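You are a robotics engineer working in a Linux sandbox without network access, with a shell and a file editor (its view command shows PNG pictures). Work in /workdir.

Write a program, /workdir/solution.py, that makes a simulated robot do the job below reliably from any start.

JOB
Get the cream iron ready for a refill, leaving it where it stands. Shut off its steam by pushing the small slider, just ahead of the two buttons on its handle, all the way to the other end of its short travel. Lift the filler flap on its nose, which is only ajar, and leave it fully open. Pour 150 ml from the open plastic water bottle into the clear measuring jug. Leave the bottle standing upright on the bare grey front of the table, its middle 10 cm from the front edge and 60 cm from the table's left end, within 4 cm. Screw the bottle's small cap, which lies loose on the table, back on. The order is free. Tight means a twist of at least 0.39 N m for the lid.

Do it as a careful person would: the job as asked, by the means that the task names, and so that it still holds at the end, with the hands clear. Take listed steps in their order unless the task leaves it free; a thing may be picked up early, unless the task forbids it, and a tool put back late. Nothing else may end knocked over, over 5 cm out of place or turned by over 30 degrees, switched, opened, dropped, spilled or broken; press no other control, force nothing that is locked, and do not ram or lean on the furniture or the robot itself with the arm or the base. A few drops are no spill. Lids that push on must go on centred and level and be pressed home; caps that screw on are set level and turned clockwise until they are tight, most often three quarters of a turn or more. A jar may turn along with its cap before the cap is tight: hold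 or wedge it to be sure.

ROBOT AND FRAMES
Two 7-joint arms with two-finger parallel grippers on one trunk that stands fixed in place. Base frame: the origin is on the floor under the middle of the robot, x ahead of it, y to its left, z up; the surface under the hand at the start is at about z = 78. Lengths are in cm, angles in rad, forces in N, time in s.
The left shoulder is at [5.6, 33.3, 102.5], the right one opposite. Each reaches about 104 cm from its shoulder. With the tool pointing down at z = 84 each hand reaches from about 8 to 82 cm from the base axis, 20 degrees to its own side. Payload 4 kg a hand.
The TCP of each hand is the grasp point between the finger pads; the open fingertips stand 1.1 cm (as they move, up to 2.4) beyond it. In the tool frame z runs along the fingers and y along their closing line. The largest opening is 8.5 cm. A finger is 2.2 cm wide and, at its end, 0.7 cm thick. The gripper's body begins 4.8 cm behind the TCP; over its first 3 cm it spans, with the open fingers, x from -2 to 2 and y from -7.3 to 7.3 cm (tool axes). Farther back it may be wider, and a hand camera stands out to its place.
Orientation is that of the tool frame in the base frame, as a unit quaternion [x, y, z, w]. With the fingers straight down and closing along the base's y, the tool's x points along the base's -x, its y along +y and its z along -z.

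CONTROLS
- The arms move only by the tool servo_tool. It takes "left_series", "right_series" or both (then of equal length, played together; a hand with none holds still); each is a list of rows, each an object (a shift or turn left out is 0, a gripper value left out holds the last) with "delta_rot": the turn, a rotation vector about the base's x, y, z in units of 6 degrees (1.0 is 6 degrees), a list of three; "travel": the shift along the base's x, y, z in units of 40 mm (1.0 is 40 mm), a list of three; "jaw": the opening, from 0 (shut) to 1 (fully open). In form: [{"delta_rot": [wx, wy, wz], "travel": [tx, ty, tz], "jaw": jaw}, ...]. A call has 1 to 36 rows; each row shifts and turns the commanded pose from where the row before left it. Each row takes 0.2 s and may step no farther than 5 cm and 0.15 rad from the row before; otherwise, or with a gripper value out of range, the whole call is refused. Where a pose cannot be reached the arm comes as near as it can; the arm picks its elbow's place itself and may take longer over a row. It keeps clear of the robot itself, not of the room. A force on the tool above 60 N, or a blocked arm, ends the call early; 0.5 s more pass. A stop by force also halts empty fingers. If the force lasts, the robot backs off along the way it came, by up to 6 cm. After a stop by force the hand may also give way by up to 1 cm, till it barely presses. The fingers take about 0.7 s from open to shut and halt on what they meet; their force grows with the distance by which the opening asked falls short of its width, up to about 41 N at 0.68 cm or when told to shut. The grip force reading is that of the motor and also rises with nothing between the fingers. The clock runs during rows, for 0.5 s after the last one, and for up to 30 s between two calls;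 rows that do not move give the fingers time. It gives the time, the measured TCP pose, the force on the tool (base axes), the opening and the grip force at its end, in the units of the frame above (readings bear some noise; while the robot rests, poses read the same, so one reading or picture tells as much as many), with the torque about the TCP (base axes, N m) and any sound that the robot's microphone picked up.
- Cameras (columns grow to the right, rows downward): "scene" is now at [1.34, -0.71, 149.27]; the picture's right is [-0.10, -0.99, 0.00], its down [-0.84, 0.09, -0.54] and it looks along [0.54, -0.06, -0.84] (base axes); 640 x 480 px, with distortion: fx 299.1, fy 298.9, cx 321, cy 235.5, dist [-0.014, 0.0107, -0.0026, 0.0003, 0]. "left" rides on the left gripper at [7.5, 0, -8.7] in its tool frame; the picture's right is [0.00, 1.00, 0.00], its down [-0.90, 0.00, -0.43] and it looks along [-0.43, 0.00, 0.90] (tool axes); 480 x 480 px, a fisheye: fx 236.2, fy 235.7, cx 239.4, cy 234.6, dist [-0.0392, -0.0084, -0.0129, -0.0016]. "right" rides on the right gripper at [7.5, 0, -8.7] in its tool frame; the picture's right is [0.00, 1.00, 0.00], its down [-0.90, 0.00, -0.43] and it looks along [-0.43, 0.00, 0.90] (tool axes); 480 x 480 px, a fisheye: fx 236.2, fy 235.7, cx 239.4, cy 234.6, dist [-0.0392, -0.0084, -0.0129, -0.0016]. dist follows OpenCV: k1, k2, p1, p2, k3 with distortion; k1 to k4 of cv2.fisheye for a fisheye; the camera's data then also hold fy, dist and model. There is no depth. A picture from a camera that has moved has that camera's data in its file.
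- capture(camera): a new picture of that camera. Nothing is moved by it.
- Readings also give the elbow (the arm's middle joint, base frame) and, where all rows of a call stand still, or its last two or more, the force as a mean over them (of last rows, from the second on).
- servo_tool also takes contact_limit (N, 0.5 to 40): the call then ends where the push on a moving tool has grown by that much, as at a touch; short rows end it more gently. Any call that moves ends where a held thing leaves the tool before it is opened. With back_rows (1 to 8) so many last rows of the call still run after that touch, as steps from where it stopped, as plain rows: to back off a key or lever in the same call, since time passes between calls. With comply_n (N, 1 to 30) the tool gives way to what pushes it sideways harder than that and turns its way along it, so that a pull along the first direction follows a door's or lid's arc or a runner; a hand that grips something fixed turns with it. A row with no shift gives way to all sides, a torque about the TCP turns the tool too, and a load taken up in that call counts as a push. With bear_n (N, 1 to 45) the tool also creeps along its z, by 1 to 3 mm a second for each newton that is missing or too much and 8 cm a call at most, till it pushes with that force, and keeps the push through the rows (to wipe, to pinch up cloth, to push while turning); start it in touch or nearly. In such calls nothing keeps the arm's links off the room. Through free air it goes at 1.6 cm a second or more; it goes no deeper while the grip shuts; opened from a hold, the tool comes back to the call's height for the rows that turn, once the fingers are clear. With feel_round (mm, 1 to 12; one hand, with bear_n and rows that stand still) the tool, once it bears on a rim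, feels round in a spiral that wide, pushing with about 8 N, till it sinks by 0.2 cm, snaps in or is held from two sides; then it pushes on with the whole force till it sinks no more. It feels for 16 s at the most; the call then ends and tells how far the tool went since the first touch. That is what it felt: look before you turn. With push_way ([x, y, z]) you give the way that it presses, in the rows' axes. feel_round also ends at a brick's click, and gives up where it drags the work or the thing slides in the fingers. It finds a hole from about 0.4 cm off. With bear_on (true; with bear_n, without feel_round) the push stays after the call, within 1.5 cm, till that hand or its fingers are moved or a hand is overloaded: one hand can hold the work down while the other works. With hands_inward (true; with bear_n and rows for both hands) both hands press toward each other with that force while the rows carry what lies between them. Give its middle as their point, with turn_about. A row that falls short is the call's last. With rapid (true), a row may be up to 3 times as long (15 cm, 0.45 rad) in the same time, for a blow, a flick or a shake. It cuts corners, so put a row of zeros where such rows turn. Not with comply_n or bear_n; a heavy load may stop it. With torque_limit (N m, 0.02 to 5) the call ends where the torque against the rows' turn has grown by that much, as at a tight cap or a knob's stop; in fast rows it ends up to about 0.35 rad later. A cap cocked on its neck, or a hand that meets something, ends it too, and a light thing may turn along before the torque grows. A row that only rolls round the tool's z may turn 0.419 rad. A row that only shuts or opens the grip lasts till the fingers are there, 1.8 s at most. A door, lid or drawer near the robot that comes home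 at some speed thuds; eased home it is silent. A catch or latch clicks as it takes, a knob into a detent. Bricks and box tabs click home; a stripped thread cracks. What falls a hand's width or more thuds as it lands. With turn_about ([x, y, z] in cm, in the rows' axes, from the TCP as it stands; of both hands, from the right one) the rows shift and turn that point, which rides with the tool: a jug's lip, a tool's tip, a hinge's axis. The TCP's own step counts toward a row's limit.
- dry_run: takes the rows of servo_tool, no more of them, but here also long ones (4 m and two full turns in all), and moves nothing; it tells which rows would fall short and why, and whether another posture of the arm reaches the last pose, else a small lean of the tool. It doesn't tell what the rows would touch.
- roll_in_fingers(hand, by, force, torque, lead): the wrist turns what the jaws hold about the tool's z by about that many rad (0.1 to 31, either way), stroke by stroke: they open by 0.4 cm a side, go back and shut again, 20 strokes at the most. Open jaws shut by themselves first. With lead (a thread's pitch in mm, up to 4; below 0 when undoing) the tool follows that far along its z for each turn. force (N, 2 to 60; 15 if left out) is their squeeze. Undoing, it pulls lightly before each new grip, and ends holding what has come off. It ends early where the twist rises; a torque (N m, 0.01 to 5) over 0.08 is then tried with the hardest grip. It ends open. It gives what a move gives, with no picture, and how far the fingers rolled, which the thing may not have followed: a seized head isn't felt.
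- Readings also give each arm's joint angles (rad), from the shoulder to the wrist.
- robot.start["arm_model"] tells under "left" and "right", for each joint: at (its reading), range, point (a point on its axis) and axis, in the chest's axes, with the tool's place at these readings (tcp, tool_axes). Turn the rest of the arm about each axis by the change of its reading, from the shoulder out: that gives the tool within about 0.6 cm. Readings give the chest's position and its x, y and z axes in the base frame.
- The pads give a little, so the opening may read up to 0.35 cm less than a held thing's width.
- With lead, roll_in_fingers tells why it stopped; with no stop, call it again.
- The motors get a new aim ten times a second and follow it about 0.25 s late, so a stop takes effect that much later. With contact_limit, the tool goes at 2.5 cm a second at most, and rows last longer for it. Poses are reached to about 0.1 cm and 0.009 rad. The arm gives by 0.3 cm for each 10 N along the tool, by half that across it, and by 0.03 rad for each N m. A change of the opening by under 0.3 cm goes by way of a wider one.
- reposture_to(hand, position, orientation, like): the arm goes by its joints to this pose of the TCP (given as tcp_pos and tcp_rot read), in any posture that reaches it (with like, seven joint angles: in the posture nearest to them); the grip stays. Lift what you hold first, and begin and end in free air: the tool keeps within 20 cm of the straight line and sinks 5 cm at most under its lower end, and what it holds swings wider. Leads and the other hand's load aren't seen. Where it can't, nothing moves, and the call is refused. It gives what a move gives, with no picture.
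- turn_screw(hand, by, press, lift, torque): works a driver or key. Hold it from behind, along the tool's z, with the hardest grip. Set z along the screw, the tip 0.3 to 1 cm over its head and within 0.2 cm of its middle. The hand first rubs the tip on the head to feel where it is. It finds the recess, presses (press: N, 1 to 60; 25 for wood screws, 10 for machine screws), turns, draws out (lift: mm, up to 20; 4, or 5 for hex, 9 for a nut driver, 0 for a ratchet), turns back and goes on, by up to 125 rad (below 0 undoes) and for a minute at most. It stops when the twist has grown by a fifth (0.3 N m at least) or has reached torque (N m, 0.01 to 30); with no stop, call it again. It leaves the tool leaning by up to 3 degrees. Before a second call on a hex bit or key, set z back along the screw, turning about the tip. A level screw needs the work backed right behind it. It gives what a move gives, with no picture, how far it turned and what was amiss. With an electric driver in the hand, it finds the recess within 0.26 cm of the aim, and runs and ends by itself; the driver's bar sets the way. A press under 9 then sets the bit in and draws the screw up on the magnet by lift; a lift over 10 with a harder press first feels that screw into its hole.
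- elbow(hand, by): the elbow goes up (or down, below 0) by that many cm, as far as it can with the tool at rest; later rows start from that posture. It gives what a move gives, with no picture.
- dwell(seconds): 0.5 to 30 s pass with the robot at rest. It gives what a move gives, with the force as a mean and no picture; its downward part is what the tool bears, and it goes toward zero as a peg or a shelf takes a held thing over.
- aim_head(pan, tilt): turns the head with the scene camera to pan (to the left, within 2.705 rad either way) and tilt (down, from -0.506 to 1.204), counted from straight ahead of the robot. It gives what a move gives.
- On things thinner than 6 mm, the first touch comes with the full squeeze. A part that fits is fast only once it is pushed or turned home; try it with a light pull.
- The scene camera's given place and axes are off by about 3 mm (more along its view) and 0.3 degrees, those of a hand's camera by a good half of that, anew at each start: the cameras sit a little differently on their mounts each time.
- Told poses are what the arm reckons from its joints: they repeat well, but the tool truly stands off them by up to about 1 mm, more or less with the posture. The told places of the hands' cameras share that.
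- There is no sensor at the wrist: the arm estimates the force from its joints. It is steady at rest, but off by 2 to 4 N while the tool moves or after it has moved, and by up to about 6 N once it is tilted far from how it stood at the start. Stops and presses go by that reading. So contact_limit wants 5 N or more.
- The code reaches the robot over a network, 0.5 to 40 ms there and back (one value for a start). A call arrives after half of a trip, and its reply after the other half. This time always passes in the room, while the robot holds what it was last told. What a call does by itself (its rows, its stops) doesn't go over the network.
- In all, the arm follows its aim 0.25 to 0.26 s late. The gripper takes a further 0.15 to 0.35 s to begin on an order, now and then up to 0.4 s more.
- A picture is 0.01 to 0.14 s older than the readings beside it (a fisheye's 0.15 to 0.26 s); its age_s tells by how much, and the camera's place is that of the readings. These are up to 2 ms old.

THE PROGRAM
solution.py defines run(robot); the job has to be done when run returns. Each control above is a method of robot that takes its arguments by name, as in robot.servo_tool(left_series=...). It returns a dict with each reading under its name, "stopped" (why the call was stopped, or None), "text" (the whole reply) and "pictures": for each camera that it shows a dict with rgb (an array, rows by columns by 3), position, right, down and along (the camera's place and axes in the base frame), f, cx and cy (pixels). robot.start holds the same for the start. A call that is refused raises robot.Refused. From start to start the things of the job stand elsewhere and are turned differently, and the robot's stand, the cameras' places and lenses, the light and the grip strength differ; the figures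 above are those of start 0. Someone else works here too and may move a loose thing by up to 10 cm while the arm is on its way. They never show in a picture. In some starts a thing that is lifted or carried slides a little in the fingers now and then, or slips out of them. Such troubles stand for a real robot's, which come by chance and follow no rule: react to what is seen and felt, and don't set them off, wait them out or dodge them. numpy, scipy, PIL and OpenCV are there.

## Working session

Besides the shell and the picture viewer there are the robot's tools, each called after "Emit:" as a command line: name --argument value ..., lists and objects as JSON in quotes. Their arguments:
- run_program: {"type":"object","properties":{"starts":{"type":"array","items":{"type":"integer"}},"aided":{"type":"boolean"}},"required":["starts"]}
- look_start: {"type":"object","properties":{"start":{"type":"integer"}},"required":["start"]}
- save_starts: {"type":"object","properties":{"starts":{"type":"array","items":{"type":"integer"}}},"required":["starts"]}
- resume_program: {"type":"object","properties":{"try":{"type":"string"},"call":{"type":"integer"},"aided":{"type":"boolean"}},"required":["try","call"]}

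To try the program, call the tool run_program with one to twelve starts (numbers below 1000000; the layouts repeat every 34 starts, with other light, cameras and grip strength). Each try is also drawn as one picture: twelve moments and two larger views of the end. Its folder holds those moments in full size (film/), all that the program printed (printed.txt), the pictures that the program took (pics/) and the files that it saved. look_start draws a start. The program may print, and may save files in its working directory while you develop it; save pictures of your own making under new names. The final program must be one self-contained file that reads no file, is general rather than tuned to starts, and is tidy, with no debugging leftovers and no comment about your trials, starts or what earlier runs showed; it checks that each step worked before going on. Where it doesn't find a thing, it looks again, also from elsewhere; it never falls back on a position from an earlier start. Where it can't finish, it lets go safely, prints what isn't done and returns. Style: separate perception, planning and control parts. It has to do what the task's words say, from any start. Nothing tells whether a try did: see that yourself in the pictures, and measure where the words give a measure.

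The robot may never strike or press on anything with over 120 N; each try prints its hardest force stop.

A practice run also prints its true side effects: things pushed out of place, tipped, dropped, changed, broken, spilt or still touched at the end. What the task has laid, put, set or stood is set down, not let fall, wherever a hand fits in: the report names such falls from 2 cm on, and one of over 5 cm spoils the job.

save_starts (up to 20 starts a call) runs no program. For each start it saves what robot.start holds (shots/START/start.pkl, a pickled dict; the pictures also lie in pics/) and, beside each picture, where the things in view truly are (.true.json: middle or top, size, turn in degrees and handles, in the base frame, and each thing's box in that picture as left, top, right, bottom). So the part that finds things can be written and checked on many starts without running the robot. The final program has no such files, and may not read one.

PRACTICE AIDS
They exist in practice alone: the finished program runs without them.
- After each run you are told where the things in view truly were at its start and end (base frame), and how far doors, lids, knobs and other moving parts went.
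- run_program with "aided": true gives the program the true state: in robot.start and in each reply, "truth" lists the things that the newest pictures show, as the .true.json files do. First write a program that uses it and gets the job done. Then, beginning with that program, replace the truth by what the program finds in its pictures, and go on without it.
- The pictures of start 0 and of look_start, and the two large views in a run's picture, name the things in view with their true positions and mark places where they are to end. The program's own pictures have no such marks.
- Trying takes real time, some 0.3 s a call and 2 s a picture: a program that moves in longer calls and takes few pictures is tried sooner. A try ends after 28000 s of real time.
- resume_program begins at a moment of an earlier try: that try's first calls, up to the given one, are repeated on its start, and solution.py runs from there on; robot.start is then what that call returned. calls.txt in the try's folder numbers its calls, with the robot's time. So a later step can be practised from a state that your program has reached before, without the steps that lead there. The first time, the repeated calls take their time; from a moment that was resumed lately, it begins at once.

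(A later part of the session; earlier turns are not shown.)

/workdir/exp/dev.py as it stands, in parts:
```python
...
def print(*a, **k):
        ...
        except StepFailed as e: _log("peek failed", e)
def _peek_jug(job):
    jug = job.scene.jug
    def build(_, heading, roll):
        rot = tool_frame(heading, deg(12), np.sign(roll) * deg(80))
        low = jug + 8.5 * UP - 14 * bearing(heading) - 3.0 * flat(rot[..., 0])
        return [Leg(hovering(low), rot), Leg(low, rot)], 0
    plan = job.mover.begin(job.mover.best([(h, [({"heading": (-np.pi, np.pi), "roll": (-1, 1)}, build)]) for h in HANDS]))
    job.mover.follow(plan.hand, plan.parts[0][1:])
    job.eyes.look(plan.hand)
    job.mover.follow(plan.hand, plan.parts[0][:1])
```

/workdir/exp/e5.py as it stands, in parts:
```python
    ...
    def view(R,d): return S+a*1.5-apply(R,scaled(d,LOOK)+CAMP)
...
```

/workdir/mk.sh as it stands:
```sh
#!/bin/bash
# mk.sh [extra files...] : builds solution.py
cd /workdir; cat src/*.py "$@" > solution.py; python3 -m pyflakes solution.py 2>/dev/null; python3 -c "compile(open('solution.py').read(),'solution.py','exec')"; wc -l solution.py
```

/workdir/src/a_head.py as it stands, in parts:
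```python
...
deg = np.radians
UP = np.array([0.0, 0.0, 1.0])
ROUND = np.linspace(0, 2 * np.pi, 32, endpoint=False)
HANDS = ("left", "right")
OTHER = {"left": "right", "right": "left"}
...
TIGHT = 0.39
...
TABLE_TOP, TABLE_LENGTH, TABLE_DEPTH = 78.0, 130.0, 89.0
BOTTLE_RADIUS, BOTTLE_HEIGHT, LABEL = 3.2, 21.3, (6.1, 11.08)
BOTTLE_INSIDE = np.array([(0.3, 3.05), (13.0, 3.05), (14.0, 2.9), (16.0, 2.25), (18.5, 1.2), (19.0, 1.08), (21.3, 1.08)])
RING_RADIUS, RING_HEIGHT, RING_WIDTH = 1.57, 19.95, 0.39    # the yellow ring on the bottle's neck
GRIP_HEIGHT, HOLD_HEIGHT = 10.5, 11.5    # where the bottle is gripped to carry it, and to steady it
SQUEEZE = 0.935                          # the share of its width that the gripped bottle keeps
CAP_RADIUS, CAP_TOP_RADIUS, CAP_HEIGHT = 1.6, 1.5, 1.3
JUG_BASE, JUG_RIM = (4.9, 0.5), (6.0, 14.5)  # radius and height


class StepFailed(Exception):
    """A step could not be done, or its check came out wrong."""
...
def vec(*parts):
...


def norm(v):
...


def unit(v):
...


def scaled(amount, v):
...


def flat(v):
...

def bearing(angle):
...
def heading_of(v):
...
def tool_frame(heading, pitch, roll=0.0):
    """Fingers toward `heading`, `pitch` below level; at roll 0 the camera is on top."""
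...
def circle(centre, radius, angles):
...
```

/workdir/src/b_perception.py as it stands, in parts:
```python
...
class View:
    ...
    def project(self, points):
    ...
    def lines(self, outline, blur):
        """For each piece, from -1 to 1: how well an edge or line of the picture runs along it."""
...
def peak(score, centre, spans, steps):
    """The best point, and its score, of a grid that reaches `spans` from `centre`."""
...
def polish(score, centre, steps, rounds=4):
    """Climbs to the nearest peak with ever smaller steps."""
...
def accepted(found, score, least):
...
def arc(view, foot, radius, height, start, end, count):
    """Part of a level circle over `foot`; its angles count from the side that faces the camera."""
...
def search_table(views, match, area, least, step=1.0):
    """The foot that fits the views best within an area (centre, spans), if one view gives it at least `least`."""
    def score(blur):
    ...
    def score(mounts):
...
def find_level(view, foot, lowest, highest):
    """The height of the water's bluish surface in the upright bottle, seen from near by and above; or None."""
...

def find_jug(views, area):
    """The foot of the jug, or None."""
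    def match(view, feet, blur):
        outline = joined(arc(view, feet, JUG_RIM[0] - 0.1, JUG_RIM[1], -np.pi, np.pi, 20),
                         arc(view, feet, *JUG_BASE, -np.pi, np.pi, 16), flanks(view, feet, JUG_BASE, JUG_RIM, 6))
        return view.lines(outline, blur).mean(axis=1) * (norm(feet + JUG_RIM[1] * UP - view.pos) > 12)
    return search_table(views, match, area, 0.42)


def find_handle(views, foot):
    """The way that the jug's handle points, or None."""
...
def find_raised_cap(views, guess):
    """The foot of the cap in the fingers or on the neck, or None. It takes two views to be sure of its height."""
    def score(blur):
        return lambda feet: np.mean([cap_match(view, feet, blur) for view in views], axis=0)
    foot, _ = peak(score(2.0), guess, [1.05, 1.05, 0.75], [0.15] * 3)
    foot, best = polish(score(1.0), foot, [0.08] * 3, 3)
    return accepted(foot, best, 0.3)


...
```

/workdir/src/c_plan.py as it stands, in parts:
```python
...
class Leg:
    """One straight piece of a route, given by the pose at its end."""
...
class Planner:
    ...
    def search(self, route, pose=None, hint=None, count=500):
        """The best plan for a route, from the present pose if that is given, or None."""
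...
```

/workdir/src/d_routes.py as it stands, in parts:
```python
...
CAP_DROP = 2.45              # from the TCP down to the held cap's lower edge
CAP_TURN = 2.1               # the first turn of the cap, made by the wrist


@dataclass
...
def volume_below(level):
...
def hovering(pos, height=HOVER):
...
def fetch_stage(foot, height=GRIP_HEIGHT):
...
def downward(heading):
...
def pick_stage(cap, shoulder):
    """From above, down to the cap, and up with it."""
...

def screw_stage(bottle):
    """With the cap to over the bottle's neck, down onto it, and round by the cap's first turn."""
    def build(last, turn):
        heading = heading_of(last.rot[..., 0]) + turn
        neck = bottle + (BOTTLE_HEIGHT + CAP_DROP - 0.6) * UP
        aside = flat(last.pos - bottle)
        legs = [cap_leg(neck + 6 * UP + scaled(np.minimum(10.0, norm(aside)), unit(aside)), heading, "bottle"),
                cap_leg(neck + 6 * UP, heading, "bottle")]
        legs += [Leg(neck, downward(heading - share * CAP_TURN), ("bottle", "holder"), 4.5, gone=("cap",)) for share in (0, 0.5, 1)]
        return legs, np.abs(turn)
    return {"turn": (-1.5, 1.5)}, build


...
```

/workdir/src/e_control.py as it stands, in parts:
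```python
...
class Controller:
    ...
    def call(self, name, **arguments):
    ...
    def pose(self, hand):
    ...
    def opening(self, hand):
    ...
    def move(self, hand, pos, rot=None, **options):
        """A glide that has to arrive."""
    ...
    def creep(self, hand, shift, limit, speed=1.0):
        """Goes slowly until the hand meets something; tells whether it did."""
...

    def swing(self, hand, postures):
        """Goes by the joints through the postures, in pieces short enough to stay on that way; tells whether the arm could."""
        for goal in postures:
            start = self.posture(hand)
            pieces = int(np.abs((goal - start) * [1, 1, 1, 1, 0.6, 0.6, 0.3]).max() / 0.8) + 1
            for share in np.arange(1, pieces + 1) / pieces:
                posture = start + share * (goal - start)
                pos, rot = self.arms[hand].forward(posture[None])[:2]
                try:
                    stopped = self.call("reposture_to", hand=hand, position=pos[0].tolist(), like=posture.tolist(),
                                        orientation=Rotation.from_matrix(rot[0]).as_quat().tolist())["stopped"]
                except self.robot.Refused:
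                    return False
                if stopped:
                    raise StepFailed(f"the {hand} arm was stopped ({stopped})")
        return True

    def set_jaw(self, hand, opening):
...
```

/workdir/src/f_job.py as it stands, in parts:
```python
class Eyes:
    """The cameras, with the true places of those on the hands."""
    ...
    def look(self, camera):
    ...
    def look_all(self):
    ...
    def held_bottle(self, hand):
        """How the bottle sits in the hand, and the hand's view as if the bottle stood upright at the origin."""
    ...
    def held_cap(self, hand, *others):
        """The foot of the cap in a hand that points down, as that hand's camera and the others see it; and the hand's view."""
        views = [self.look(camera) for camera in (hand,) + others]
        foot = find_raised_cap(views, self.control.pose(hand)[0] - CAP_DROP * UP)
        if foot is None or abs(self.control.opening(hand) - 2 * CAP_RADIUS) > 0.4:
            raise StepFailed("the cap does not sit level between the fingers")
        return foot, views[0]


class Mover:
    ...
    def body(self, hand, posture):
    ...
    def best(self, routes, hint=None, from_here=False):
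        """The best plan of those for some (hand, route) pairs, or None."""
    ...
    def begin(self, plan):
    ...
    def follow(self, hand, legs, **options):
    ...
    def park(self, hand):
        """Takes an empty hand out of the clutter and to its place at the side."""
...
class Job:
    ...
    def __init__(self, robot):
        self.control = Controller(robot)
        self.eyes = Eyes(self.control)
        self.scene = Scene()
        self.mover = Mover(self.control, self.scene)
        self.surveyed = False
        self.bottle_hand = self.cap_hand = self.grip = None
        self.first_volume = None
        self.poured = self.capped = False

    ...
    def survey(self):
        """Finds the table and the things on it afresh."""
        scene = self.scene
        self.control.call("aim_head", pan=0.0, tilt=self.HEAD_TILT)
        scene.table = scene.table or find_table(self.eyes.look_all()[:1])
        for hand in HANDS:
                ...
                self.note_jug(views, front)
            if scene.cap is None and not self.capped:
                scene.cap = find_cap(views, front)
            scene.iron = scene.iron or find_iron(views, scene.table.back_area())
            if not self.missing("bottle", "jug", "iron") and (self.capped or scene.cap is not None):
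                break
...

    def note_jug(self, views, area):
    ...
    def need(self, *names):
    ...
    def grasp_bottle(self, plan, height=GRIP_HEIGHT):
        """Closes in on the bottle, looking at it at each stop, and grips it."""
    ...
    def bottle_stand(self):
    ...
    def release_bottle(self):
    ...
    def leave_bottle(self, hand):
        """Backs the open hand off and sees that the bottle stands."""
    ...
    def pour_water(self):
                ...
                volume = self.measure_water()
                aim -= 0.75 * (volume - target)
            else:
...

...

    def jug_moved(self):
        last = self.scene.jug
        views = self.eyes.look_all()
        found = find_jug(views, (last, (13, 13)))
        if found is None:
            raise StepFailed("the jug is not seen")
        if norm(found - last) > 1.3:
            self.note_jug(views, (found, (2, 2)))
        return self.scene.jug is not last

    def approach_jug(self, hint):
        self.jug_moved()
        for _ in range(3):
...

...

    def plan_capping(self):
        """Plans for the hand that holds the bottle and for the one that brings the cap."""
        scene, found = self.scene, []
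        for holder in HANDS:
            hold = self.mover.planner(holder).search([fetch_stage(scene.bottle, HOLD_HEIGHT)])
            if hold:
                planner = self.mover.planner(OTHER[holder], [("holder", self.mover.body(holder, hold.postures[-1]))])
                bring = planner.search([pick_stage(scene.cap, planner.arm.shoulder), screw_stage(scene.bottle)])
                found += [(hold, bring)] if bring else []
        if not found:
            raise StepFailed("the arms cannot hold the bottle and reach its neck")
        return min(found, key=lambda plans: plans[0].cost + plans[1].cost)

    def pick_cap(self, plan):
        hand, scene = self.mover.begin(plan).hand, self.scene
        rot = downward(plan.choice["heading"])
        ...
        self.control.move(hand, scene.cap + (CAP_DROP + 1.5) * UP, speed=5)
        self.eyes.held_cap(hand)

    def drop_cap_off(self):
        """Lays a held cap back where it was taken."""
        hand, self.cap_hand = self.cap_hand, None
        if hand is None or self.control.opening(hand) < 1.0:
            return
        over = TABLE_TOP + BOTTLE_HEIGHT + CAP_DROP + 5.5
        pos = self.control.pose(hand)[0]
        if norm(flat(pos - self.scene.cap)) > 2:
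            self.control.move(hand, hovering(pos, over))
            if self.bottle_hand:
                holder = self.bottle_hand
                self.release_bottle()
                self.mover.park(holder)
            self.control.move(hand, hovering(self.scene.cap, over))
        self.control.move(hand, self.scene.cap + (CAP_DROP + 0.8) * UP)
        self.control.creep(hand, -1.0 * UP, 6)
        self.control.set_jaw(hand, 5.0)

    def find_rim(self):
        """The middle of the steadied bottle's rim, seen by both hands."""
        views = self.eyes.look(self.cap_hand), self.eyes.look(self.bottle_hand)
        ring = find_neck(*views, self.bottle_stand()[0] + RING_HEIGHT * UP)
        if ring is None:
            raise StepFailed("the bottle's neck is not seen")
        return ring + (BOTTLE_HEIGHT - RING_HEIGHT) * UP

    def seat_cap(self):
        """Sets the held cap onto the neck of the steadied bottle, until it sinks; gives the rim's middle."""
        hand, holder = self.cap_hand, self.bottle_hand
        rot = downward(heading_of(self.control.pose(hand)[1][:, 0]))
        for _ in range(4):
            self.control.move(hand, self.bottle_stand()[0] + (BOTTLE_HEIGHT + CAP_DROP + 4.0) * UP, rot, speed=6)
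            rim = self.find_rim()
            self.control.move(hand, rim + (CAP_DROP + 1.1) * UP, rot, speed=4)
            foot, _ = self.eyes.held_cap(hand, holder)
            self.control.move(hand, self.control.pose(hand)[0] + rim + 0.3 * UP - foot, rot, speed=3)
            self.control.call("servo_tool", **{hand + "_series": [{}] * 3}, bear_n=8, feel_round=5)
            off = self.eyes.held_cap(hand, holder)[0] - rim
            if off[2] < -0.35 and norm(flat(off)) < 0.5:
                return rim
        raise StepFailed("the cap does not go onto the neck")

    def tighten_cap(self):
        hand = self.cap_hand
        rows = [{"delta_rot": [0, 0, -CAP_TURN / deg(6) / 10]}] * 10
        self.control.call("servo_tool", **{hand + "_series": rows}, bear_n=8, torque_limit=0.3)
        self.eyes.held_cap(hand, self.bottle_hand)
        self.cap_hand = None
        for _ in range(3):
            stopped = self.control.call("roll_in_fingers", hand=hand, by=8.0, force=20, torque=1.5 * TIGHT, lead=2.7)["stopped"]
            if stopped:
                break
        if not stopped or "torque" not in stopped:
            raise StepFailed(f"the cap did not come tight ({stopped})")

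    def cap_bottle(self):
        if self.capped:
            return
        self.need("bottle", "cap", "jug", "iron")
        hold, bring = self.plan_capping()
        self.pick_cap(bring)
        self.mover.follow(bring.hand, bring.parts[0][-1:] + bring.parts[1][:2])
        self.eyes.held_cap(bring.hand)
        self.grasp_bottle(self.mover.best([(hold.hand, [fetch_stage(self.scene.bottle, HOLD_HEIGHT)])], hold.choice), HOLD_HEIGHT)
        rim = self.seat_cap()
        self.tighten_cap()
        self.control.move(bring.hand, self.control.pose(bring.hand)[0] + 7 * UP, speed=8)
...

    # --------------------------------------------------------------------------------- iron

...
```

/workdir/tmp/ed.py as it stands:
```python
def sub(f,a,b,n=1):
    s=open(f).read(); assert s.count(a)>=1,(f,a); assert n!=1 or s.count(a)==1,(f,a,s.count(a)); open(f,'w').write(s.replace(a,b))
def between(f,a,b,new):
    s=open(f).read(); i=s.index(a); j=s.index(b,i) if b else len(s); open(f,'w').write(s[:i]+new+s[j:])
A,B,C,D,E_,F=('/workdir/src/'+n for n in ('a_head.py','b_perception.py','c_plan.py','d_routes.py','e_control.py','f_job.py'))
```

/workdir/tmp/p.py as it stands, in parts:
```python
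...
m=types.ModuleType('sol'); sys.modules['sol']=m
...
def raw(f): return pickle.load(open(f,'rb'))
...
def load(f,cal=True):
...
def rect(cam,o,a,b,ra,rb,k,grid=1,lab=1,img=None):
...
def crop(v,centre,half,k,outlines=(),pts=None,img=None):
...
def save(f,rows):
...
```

```bash
cd /workdir; python3 - <<'E'
exec(open('tmp/ed.py').read())
sub(B,'''    foot, best = polish(score(1.0), foot, [0.08] * 3, 3)
    return accepted(foot, best, 0.3)''','''    foot, best = polish(score(1.0), foot, [0.08] * 3, 3)
    return accepted(foot, best, 0.22)''')
sub(B,'''def find_jug(views, area):
    """The foot of the jug, or None."""''','''def find_jug(views, area, least=0.42):
    """The foot of the jug, or None."""''')
sub(B,"return search_table(views, match, area, 0.42)\n\n\ndef find_handle","return search_table(views, match, area, least)\n\n\ndef find_handle")
sub(D,'''def screw_stage(bottle):''','''def hover_stage(bottle):
    """To above a cap that already sits on the neck."""
    return {"heading": (-np.pi, np.pi)}, lambda _, heading: ([Leg(bottle + (BOTTLE_HEIGHT + 9) * UP, downward(heading))], 0)


def screw_stage(bottle):''')
sub(E_,'''    def swing(self, hand, postures):''','''    def press(self, hand, force, turn=0.0, **options):
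        """Bears down along the fingers for two seconds, while the hand turns about the upright."""
        rows = [{"delta_rot": [0.0, 0.0, turn / deg(6) / 10]}] * 10
        self.call("servo_tool", **{hand + "_series": rows}, bear_n=force, **options)

    def swing(self, hand, postures):''')
sub(F,'''        """The foot of the cap in a hand that points down, as that hand's camera and the others see it; and the hand's view."""''',
'''        """The foot of the cap in a hand that points down, as that hand's camera and the others see it."""''')
sub(F,"        return foot, views[0]\n","        return foot\n")
sub(F,"self.poured = self.capped = False","self.poured = self.seated = self.capped = False")
sub(F,"if scene.cap is None and not self.capped:","if scene.cap is None and not self.seated:")
sub(F,"and (self.capped or scene.cap is not None)","and (self.seated or scene.cap is not None)")
between(F,"    def jug_moved(self):","    def approach_jug",'''    def jug_moved(self):
        """Looks whether the jug, which the hand and the bottle may partly hide, has left its place."""
        last = self.scene.jug
        views = self.eyes.look_all()
        found = find_jug(views, (last, (13, 13)), 0.25)
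        if found is not None and norm(found - last) < 1.3:
            return False
        self.note_jug(views, (last, (13, 13)))
        self.need("jug")
        return True

''')
between(F,"    def plan_capping(self):","    def pick_cap",'''    def plan_capping(self):
        """Plans for the hand that holds the bottle and for the one that turns the cap."""
        scene, found = self.scene, []
        for holder in HANDS:
            hold = self.mover.planner(holder).search([fetch_stage(scene.bottle, HOLD_HEIGHT)])
            if hold:
                planner = self.mover.planner(OTHER[holder], [("holder", self.mover.body(holder, hold.postures[-1]))])
                first = hover_stage(scene.bottle) if self.seated else pick_stage(scene.cap, planner.arm.shoulder)
                bring = planner.search([first, screw_stage(scene.bottle)])
                found += [(hold, bring)] if bring else []
        if not found:
            raise StepFailed("the arms cannot hold the bottle and reach its neck")
        return min(found, key=lambda plans: plans[0].cost + plans[1].cost)

''')
sub(F,'''        self.eyes.held_cap(hand)

    def drop_cap_off''','''        self.eyes.held_cap(hand)
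        self.mover.follow(hand, plan.parts[0][-1:] + plan.parts[1][:2])

    def drop_cap_off''')
between(F,"    def drop_cap_off","    def find_rim",'''    def drop_cap_off(self):
        """Leaves a held cap on the neck if it sits there, or else lays it back where it was taken."""
        hand, self.cap_hand = self.cap_hand, None
        if hand is None:
            return
        try:
            if not self.seated and self.control.opening(hand) > 1.0:
                self.lay_cap_back(hand)
        finally:
            self.control.set_jaw(hand, 5.0)

    def lay_cap_back(self, hand):
        over = TABLE_TOP + BOTTLE_HEIGHT + CAP_DROP + 5.5
        pos = self.control.pose(hand)[0]
        if norm(flat(pos - self.scene.cap)) > 2:
            self.control.move(hand, hovering(pos, over), contact_limit=10)
            if self.bottle_hand:
                holder = self.bottle_hand
                self.release_bottle()
                self.mover.park(holder)
            self.control.move(hand, hovering(self.scene.cap, over))
        self.control.move(hand, self.scene.cap + (CAP_DROP + 1.0) * UP)
        self.control.creep(hand, -1.2 * UP, 6)

''')
between(F,"    def seat_cap(self):","    # --------------------------------------------------------------------------------- iron",'''    def seat_cap(self):
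        """Sets the held cap onto the neck of the steadied bottle until it sinks, and starts it on the thread."""
        hand = self.cap_hand
        rot = downward(heading_of(self.control.pose(hand)[1][:, 0]))
        for _ in range(4):
            self.control.move(hand, self.bottle_stand()[0] + (BOTTLE_HEIGHT + CAP_DROP + 4.0) * UP, rot, speed=6)
            rim = self.find_rim()
            self.control.move(hand, rim + (CAP_DROP + 1.1) * UP, rot, speed=4)
            foot = self.eyes.held_cap(hand, self.bottle_hand)
            touch = self.control.pose(hand)[0] + rim - foot
            self.control.move(hand, touch + 0.3 * UP, rot, speed=3)
            for options in ({}, {"feel_round": 5}):
                self.control.press(hand, CAP_PRESS, **options)
                if self.control.pose(hand)[0][2] < touch[2] - 0.3:
                    self.seated, self.scene.cap = True, None
                    self.control.press(hand, CAP_PRESS, -CAP_TURN, torque_limit=0.3)
                    return
        raise StepFailed("the cap does not go onto the neck")

    def find_seated_cap(self):
        foot = find_raised_cap([self.eyes.look(hand) for hand in HANDS], self.bottle_stand()[0] + (BOTTLE_HEIGHT - 0.7) * UP)
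        if foot is None:
            raise StepFailed("the cap is not seen on the neck")
        return foot

    def regrip_cap(self, hand):
        foot = self.find_seated_cap()
        self.cap_hand = hand
        self.control.set_jaw(hand, 5.0)
        self.control.move(hand, foot + CAP_DROP * UP, speed=4)

    def tighten_cap(self):
        """Rolls the cap until it resists, then lifts the hand and sees that the cap has come down."""
        hand = self.cap_hand
        for _ in range(3):
            stopped = self.control.call("roll_in_fingers", hand=hand, by=8.0, force=20, torque=1.5 * TIGHT, lead=THREAD_PITCH)["stopped"]
            if stopped:
                break
        if not stopped or "torque" not in stopped:
            raise StepFailed(f"the cap did not come tight ({stopped})")
        self.control.move(hand, self.control.pose(hand)[0] + 7 * UP, speed=8)
        if self.find_seated_cap()[2] > TABLE_TOP + BOTTLE_HEIGHT - 0.6:
            raise StepFailed("the cap has not come down on its thread")
        self.cap_hand, self.capped = None, True

    def cap_bottle(self):
        if self.capped:
            return
        self.need("bottle", "jug", "iron", *(() if self.seated else ("cap",)))
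        hold, bring = self.plan_capping()
        if self.seated:
            self.mover.begin(bring)
        else:
            self.pick_cap(bring)
        self.grasp_bottle(self.mover.best([(hold.hand, [fetch_stage(self.scene.bottle, HOLD_HEIGHT)])], hold.choice), HOLD_HEIGHT)
        if self.seated:
            self.regrip_cap(bring.hand)
        else:
            self.seat_cap()
        self.tighten_cap()
        self.release_bottle()
        self.leave_bottle(hold.hand)
        for hand in (hold.hand, bring.hand):
            self.mover.park(hand)

''')
sub(D,"CAP_TURN = 2.1               # the first turn of the cap, made by the wrist\n","CAP_TURN = 2.1               # the first turn of the cap, made by the wrist\nCAP_PRESS = 8.0              # N with which the cap is set on\n")
sub(A,"CAP_RADIUS, CAP_TOP_RADIUS, CAP_HEIGHT = 1.6, 1.5, 1.3\n","CAP_RADIUS, CAP_TOP_RADIUS, CAP_HEIGHT = 1.6, 1.5, 1.3\nTHREAD_PITCH = 2.7                       # in mm\n")
sub(F,"aim -= 0.75 * (volume - target)","aim -= 0.7 * (volume - target)")
E
grep -h "VOLUME\|TIP" runs/011_start*/log.txt | cut -c15-80 | tr '\n' ';' ; ls runs/011_start2 | tail -5
```

```text
 VOLUME 396.3; TIP 85.17 keeps 231.3 way -1.36; VOLUME 268.9; TIP 85.92 keeps 214.4 way -1.36; VOLUME 244.6; VOLUME 396.3; TIP 85.17 keeps 231.3 way 1.51; VOLUME 275.9; TIP 86.16 keeps 209.2 way 1.51; VOLUME 237.6; VOLUME 396.3; TIP 85.17 keeps 231.3 way 1.37; VOLUME 270.0; TIP 85.96 keeps 213.5 way 1.37; VOLUME 241.1; VOLUME 396.3; TIP 85.17 keeps 231.3 way 1.27; VOLUME 254.3; TIP 85.43 keeps 225.4 way 1.27; VOLUME 255.7; TIP 85.75 keeps 218.3 way 1.27; VOLUME 256.3; TIP 86.08 keeps 210.8 way 1.27; VOLUME 251.3; VOLUME 395.8; TIP 85.19 keeps 230.8 way -1.32; VOLUME 268.0; TIP 85.93 keeps 214.1 way -1.32; VOLUME 236.7; VOLUME 395.5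; TIP 85.2 keeps 230.5 way 1.38; VOLUME 273.0; TIP 86.12 keeps 209.9 way 1.38; VOLUME 243.7; VOLUME 391.5; VOLUME 395.3; TIP 85.39 keeps 226.5 way 1.18; VOLUME 265.9; TIP 86.2 keeps 208.1 way 1.18; VOLUME 239.1; VOLUME 396.6; VOLUME 395.0; VOLUME 395.0; VOLUME 395.3;p097_right.pkl
p098_left.pkl
pics
printed.txt
solution.py
```

```bash
cd /workdir; ./mk.sh exp/dev.py; cat > tmp/b9.py <<'E'
exec(open('/workdir/tmp/p.py').read())
rows=[]
for run in sys.argv[1:]:
    fs=sorted(glob.glob(f'runs/{run}/p*.pkl')); v=load(fs[-1]); T={x['name']:x for x in v.st['truth']}
    J=T['measuring jug']; foot=flat(np.array(J['centre']))+78*UP-1.5*bearing(deg(J['yaw']))
    d=unit(flat(foot-v.pos)); a=np.cross(d,UP)
    print(run,raw(fs[-1])['chain'],v.pos,foot,J, [l for l in open(f'runs/{run}/printed.txt')])
    rows.append(rect(v,foot-5.0*d,a,UP,(-6,6),(-1,9),40,grid=0))
save('tmp/o.png',[rows[:2],rows[2:]])
E
OMP_NUM_THREADS=1 python3 tmp/b9.py 011_start2 011_start11 011_start12 011_start18 | cut -c1-500
```

```text
1933 solution.py
011_start2 ['_peek_jug', 'run', '<module>', '_run_code'] [53.96  6.13 89.76] [ 39.7 -12.4  78. ] {'name': 'measuring jug', 'centre': [38.2, -12.3, 85.2], 'size': [17.3, 12.0, 14.5], 'yaw': 176.0, 'tilt': 0, 'foot_top_z': [78.0, 92.5], 'handles': [[30.2, -11.7, 86.0]]} ['Poured about 145 ml.\n', 'While screwing the cap on: the cap does not sit level between the fingers.\n', 'The job is done.\n']
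011_start11 ['_peek_jug', 'run', '<module>', '_run_code'] [ 13.95 -55.93  89.62] [ 30.1  -39.56  78.  ] {'name': 'measuring jug', 'centre': [31.5, -40.1, 85.2], 'size': [17.3, 12.0, 14.5], 'yaw': -21.0, 'tilt': 0, 'foot_top_z': [78.0, 92.5], 'handles': [[39.0, -43.1, 86.0]]} ['Poured about 152 ml.\n', 'The job is done.\n']
011_start12 ['_peek_jug', 'run', '<module>', '_run_code'] [ 23.73 -52.27  89.67] [ 35.86 -33.02  78.  ] {'name': 'measuring jug', 'centre': [36.9, -34.1, 85.2], 'size': [17.3, 12.0, 14.5], 'yaw': -46.0, 'tilt': 0, 'foot_top_z': [78.0, 92.5], 'handles': [[42.5, -39.8, 86.0]]} ['Poured about 159 ml.\n', 'The job is done.\n']
011_start18 ['_peek_jug', 'run', '<module>', '_run_code'] [ 22.08 -64.74  89.6 ] [ 42.44 -54.35  78.  ] {'name': 'measuring jug', 'centre': [43.4, -53.2, 85.2], 'size': [17.3, 12.0, 14.5], 'yaw': 50.0, 'tilt': 0, 'foot_top_z': [78.0, 92.5], 'handles': [[48.6, -47.0, 86.0]]} ['Poured about 155 ml.\n', 'The job is done.\n']
```

View /workdir/tmp/o.png

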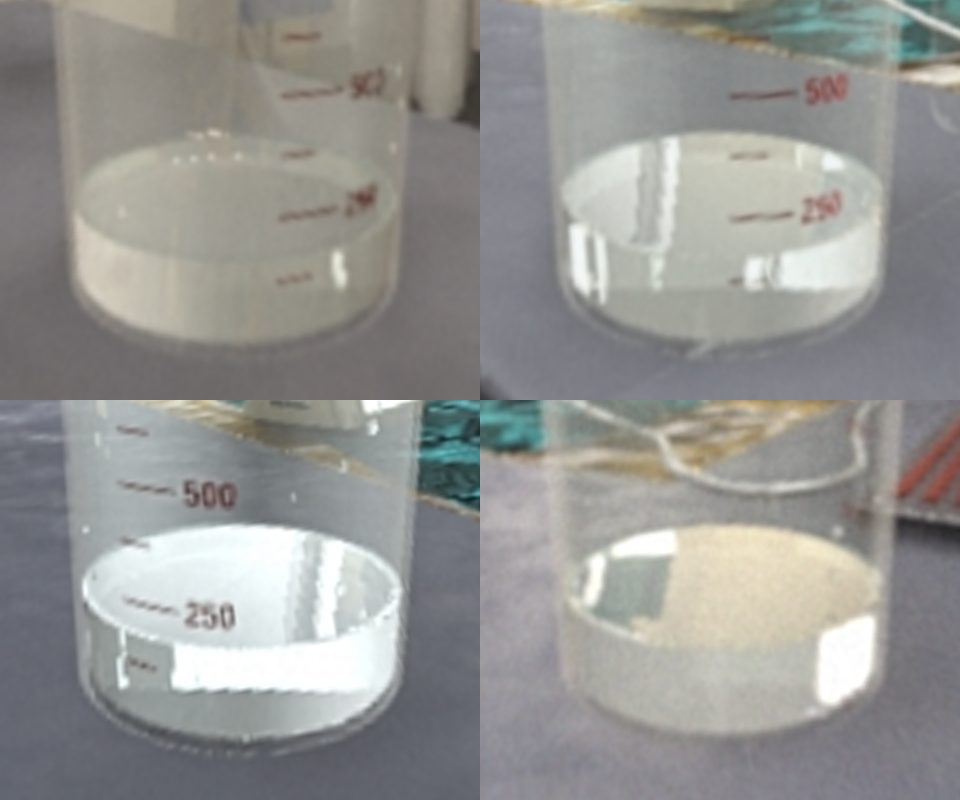

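```bash
cd /workdir; cat > tmp/b10.py <<'E'
exec(open('/workdir/tmp/p.py').read())
rows=[]
for run in sys.argv[1:]:
    fs=sorted(glob.glob(f'runs/{run}/p*.pkl')); v=load(fs[-1]); T={x['name']:x for x in v.st['truth']}
    J=T['measuring jug']; foot=flat(np.array(J['centre']))+78*UP-1.5*bearing(deg(J['yaw']))
    f2=find_jug([v],(foot,(1,1)))
    def sc(bl):
        def s(c):
            mid=foot+vec(c[:,0],c[:,1],c[:,2]); return v.lines(arc(v,mid,c[:,3][:,None,None],0.0,-np.pi,np.pi,80),bl).mean(axis=1)
        return s
    c,b=peak(sc(1.2),[0,0,2.4,4.8],[0,0,0.8,0.4],[1,1,0.02,0.02])
    d=unit(flat(foot-v.pos)); a=np.cross(d,UP)
    def s2(c): return sc(1.0)(np.column_stack([c[:,0]*a[0],c[:,0]*a[1],c[:,1],c[:,2]]))
    c2,b2=peak(s2,[0,c[2],c[3]],[0.3,0.2,0.2],[0.02,0.02,0.02])
    foot=foot+c2[0]*a
    print(run,foot,f2,c,round(b,2),c2,round(b2,2))
    # unwrap of outer wall
    k=60; z=np.arange(8,0,-1/k); an=heading_of(-d)+np.arange(-1.1,1.1,1/k/5)
    r=4.9+(z-0.5)*1.1/14
    P=foot+r[:,None,None]*bearing(an)[None]+z[:,None,None]*UP
    im=np.clip(cv2.remap(v.rgb,v.project(P),None,cv2.INTER_CUBIC),0,255).astype(np.uint8)
    f=im.astype(float); red=cv2.GaussianBlur((f[...,0]-f[...,1])/(f[...,0]+10),(0,0),1.5)
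    col=np.argmax(cv2.blur(red,(40,1))[:].clip(0.03).sum(0)); 
    prof=cv2.blur(red,(40,1)).max(1)
    from scipy.signal import find_peaks
    print('  marks',z[find_peaks(prof,prominence=0.03,distance=50)[0]])
    for g in range(1,8): im[int((8-g)*k),::6]=(0,0,255)
    rows.append([im,crop(v,foot+2.4*UP,80,3,pts=circle(foot+c2[1]*UP,c2[2],ROUND))])
save('tmp/o.png',rows[:3])
E
OMP_NUM_THREADS=1 python3 tmp/b10.py 011_start2 011_start11 011_start12 011_start18 | cut -c1-500
```

```text
011_start2 [ 39.9  -12.56  78.  ] None [0.   0.   2.4  4.88] 0.59 [-0.26  2.38  4.78] 0.61
  marks [6.63 5.13 3.48 1.88]
011_start11 [ 30.2  -39.66  78.  ] None [0.   0.   2.6  4.88] 0.71 [0.14 2.58 4.88] 0.74
  marks [6.62 5.2  3.58]
011_start12 [ 35.84 -33.01  78.  ] None [0.   0.   2.7  4.92] 0.86 [-0.02  2.68  4.94] 0.87
  marks [6.6  3.78]
011_start18 [ 42.43 -54.33  78.  ] None [0.   0.   2.74 4.92] 0.68 [-0.02  2.74  4.94] 0.69
  marks [5.83]
```

View /workdir/tmp/o.png

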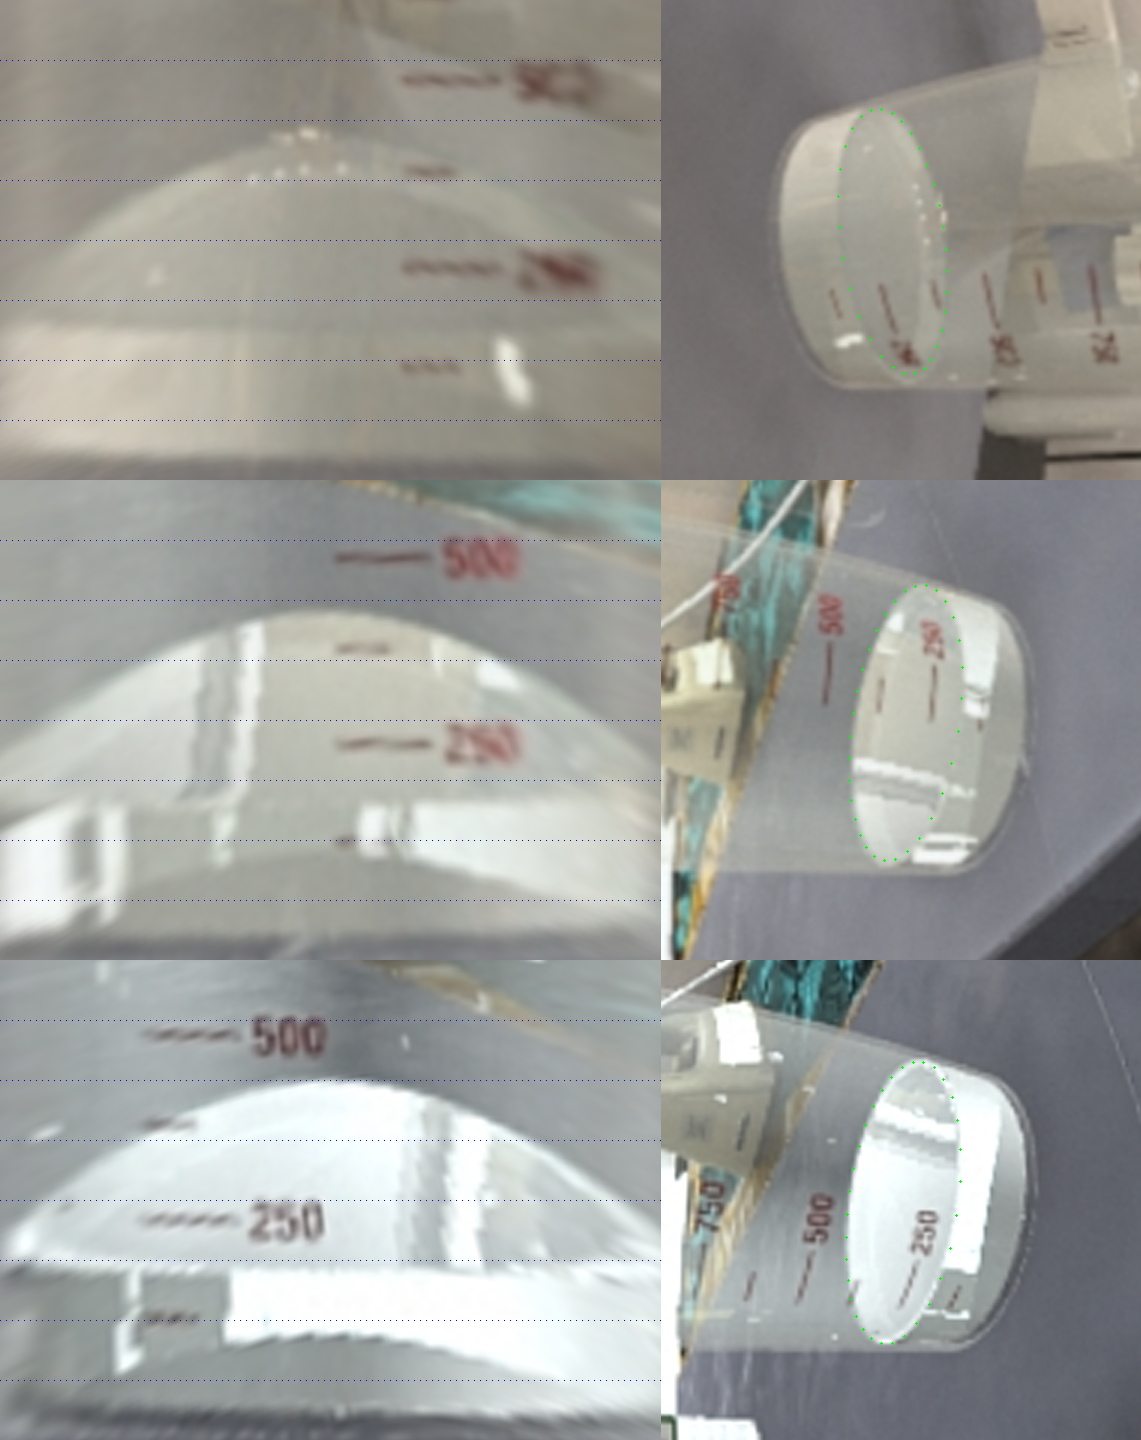

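```bash
cd /workdir; python3 - <<'E'
exec(open('tmp/ed.py').read())
sub(A,"[(0.3, 3.05), (13.0, 3.05), (14.0, 2.9), (16.0, 2.25),","[(0.3, 3.13), (13.0, 3.13), (14.0, 2.95), (16.0, 2.28),")
between('exp/dev.py',"def _peek_jug(job):",None,'''def _peek_jug(job):
    jug = job.scene.jug
    def build(_, heading, roll, far):
        rot = tool_frame(heading, deg(12), np.sign(roll) * deg(113))
        low = jug + 6.3 * UP - scaled(far, bearing(heading)) - 4.0 * flat(rot[..., 0])
        off = np.abs(np.cos(heading - (job.scene.handle or 0)))
        return [Leg(hovering(low), rot, (), 0.0), Leg(low, rot, ("table", "cloth"), 0.0)], 10 * off
    plan = job.mover.begin(job.mover.best([(h, [({"heading": (-np.pi, np.pi), "roll": (-1, 1), "far": (9, 14)}, build)]) for h in HANDS]))
    job.control.set_jaw(plan.hand, 0)
    job.mover.follow(plan.hand, plan.parts[0][1:])
    job.eyes.look(plan.hand)
    job.mover.follow(plan.hand, plan.parts[0][:1])
''')
E
cat > tmp/b11.py <<'E'
exec(open('/workdir/tmp/p.py').read())
class C:
    def __init__(s,v): s.v=v
for run in sys.argv[1:]:
    out=[]
    for f in sorted(glob.glob(f'runs/{run}/p*.pkl')):
        ch=raw(f)['chain']
        if 'measure_water' not in ch: continue
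        v=load(f); h=f.split('_')[-1][:-4]; c=types.SimpleNamespace(pose=lambda h:pose(v.st,h)); e=Eyes(c); e.look=lambda h:v
        sc=[]; old=m.accepted; m.accepted=lambda a,s,l:(sc.append(s),a)[1]
        g,w=e.held_bottle(h); l=find_level(w,np.zeros(3),5,17); m.accepted=old
        out.append(f'{l:.2f}/{volume_below(l):.0f}({sc[-1]:.2f})')
    print(run,*out)
E
OMP_NUM_THREADS=1 python3 tmp/b11.py 011_start2 011_start11 011_start12 011_start18 011_start24 011_start29 011_start30; ./mk.sh exp/dev.py
```

```text
011_start2 13.94/418(1.49) 13.94/418(1.45) 8.90/265(1.53) 8.84/263(1.55) 8.68/258(1.70) 8.94/266(1.66) 8.98/267(1.67) 8.86/263(1.72) 8.94/266(1.63) 8.98/267(1.64) 8.76/260(1.72) 8.88/264(1.66)
011_start11 13.92/418(1.39) 13.90/417(1.38) 9.38/279(1.48) 9.38/279(1.50) 8.54/254(1.50) 8.54/254(1.49)
011_start12 13.94/418(1.45) 13.94/418(1.46) 9.64/287(1.55) 9.66/288(1.56) 8.26/245(1.59) 8.28/246(1.59)
011_start18 13.94/418(1.26) 13.94/418(1.26) 9.42/281(1.45) 9.44/281(1.45) 8.36/248(1.40) 8.36/248(1.39)
011_start24 13.90/417(1.26) 13.90/417(1.26) 9.32/278(1.38) 9.34/278(1.38) 8.26/245(1.37) 8.30/246(1.34)
011_start29 13.88/417(1.54) 13.90/417(1.50) 9.52/284(1.47) 9.52/284(1.49) 8.54/254(1.49) 8.54/254(1.52)
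011_start30 14.00/420(0.85) 14.12/423(0.74) 13.92/418(1.00) 13.92/418(1.00) 9.28/276(1.52) 9.26/276(1.53) 8.32/247(1.48) 8.32/247(1.48)
1935 solution.py
```

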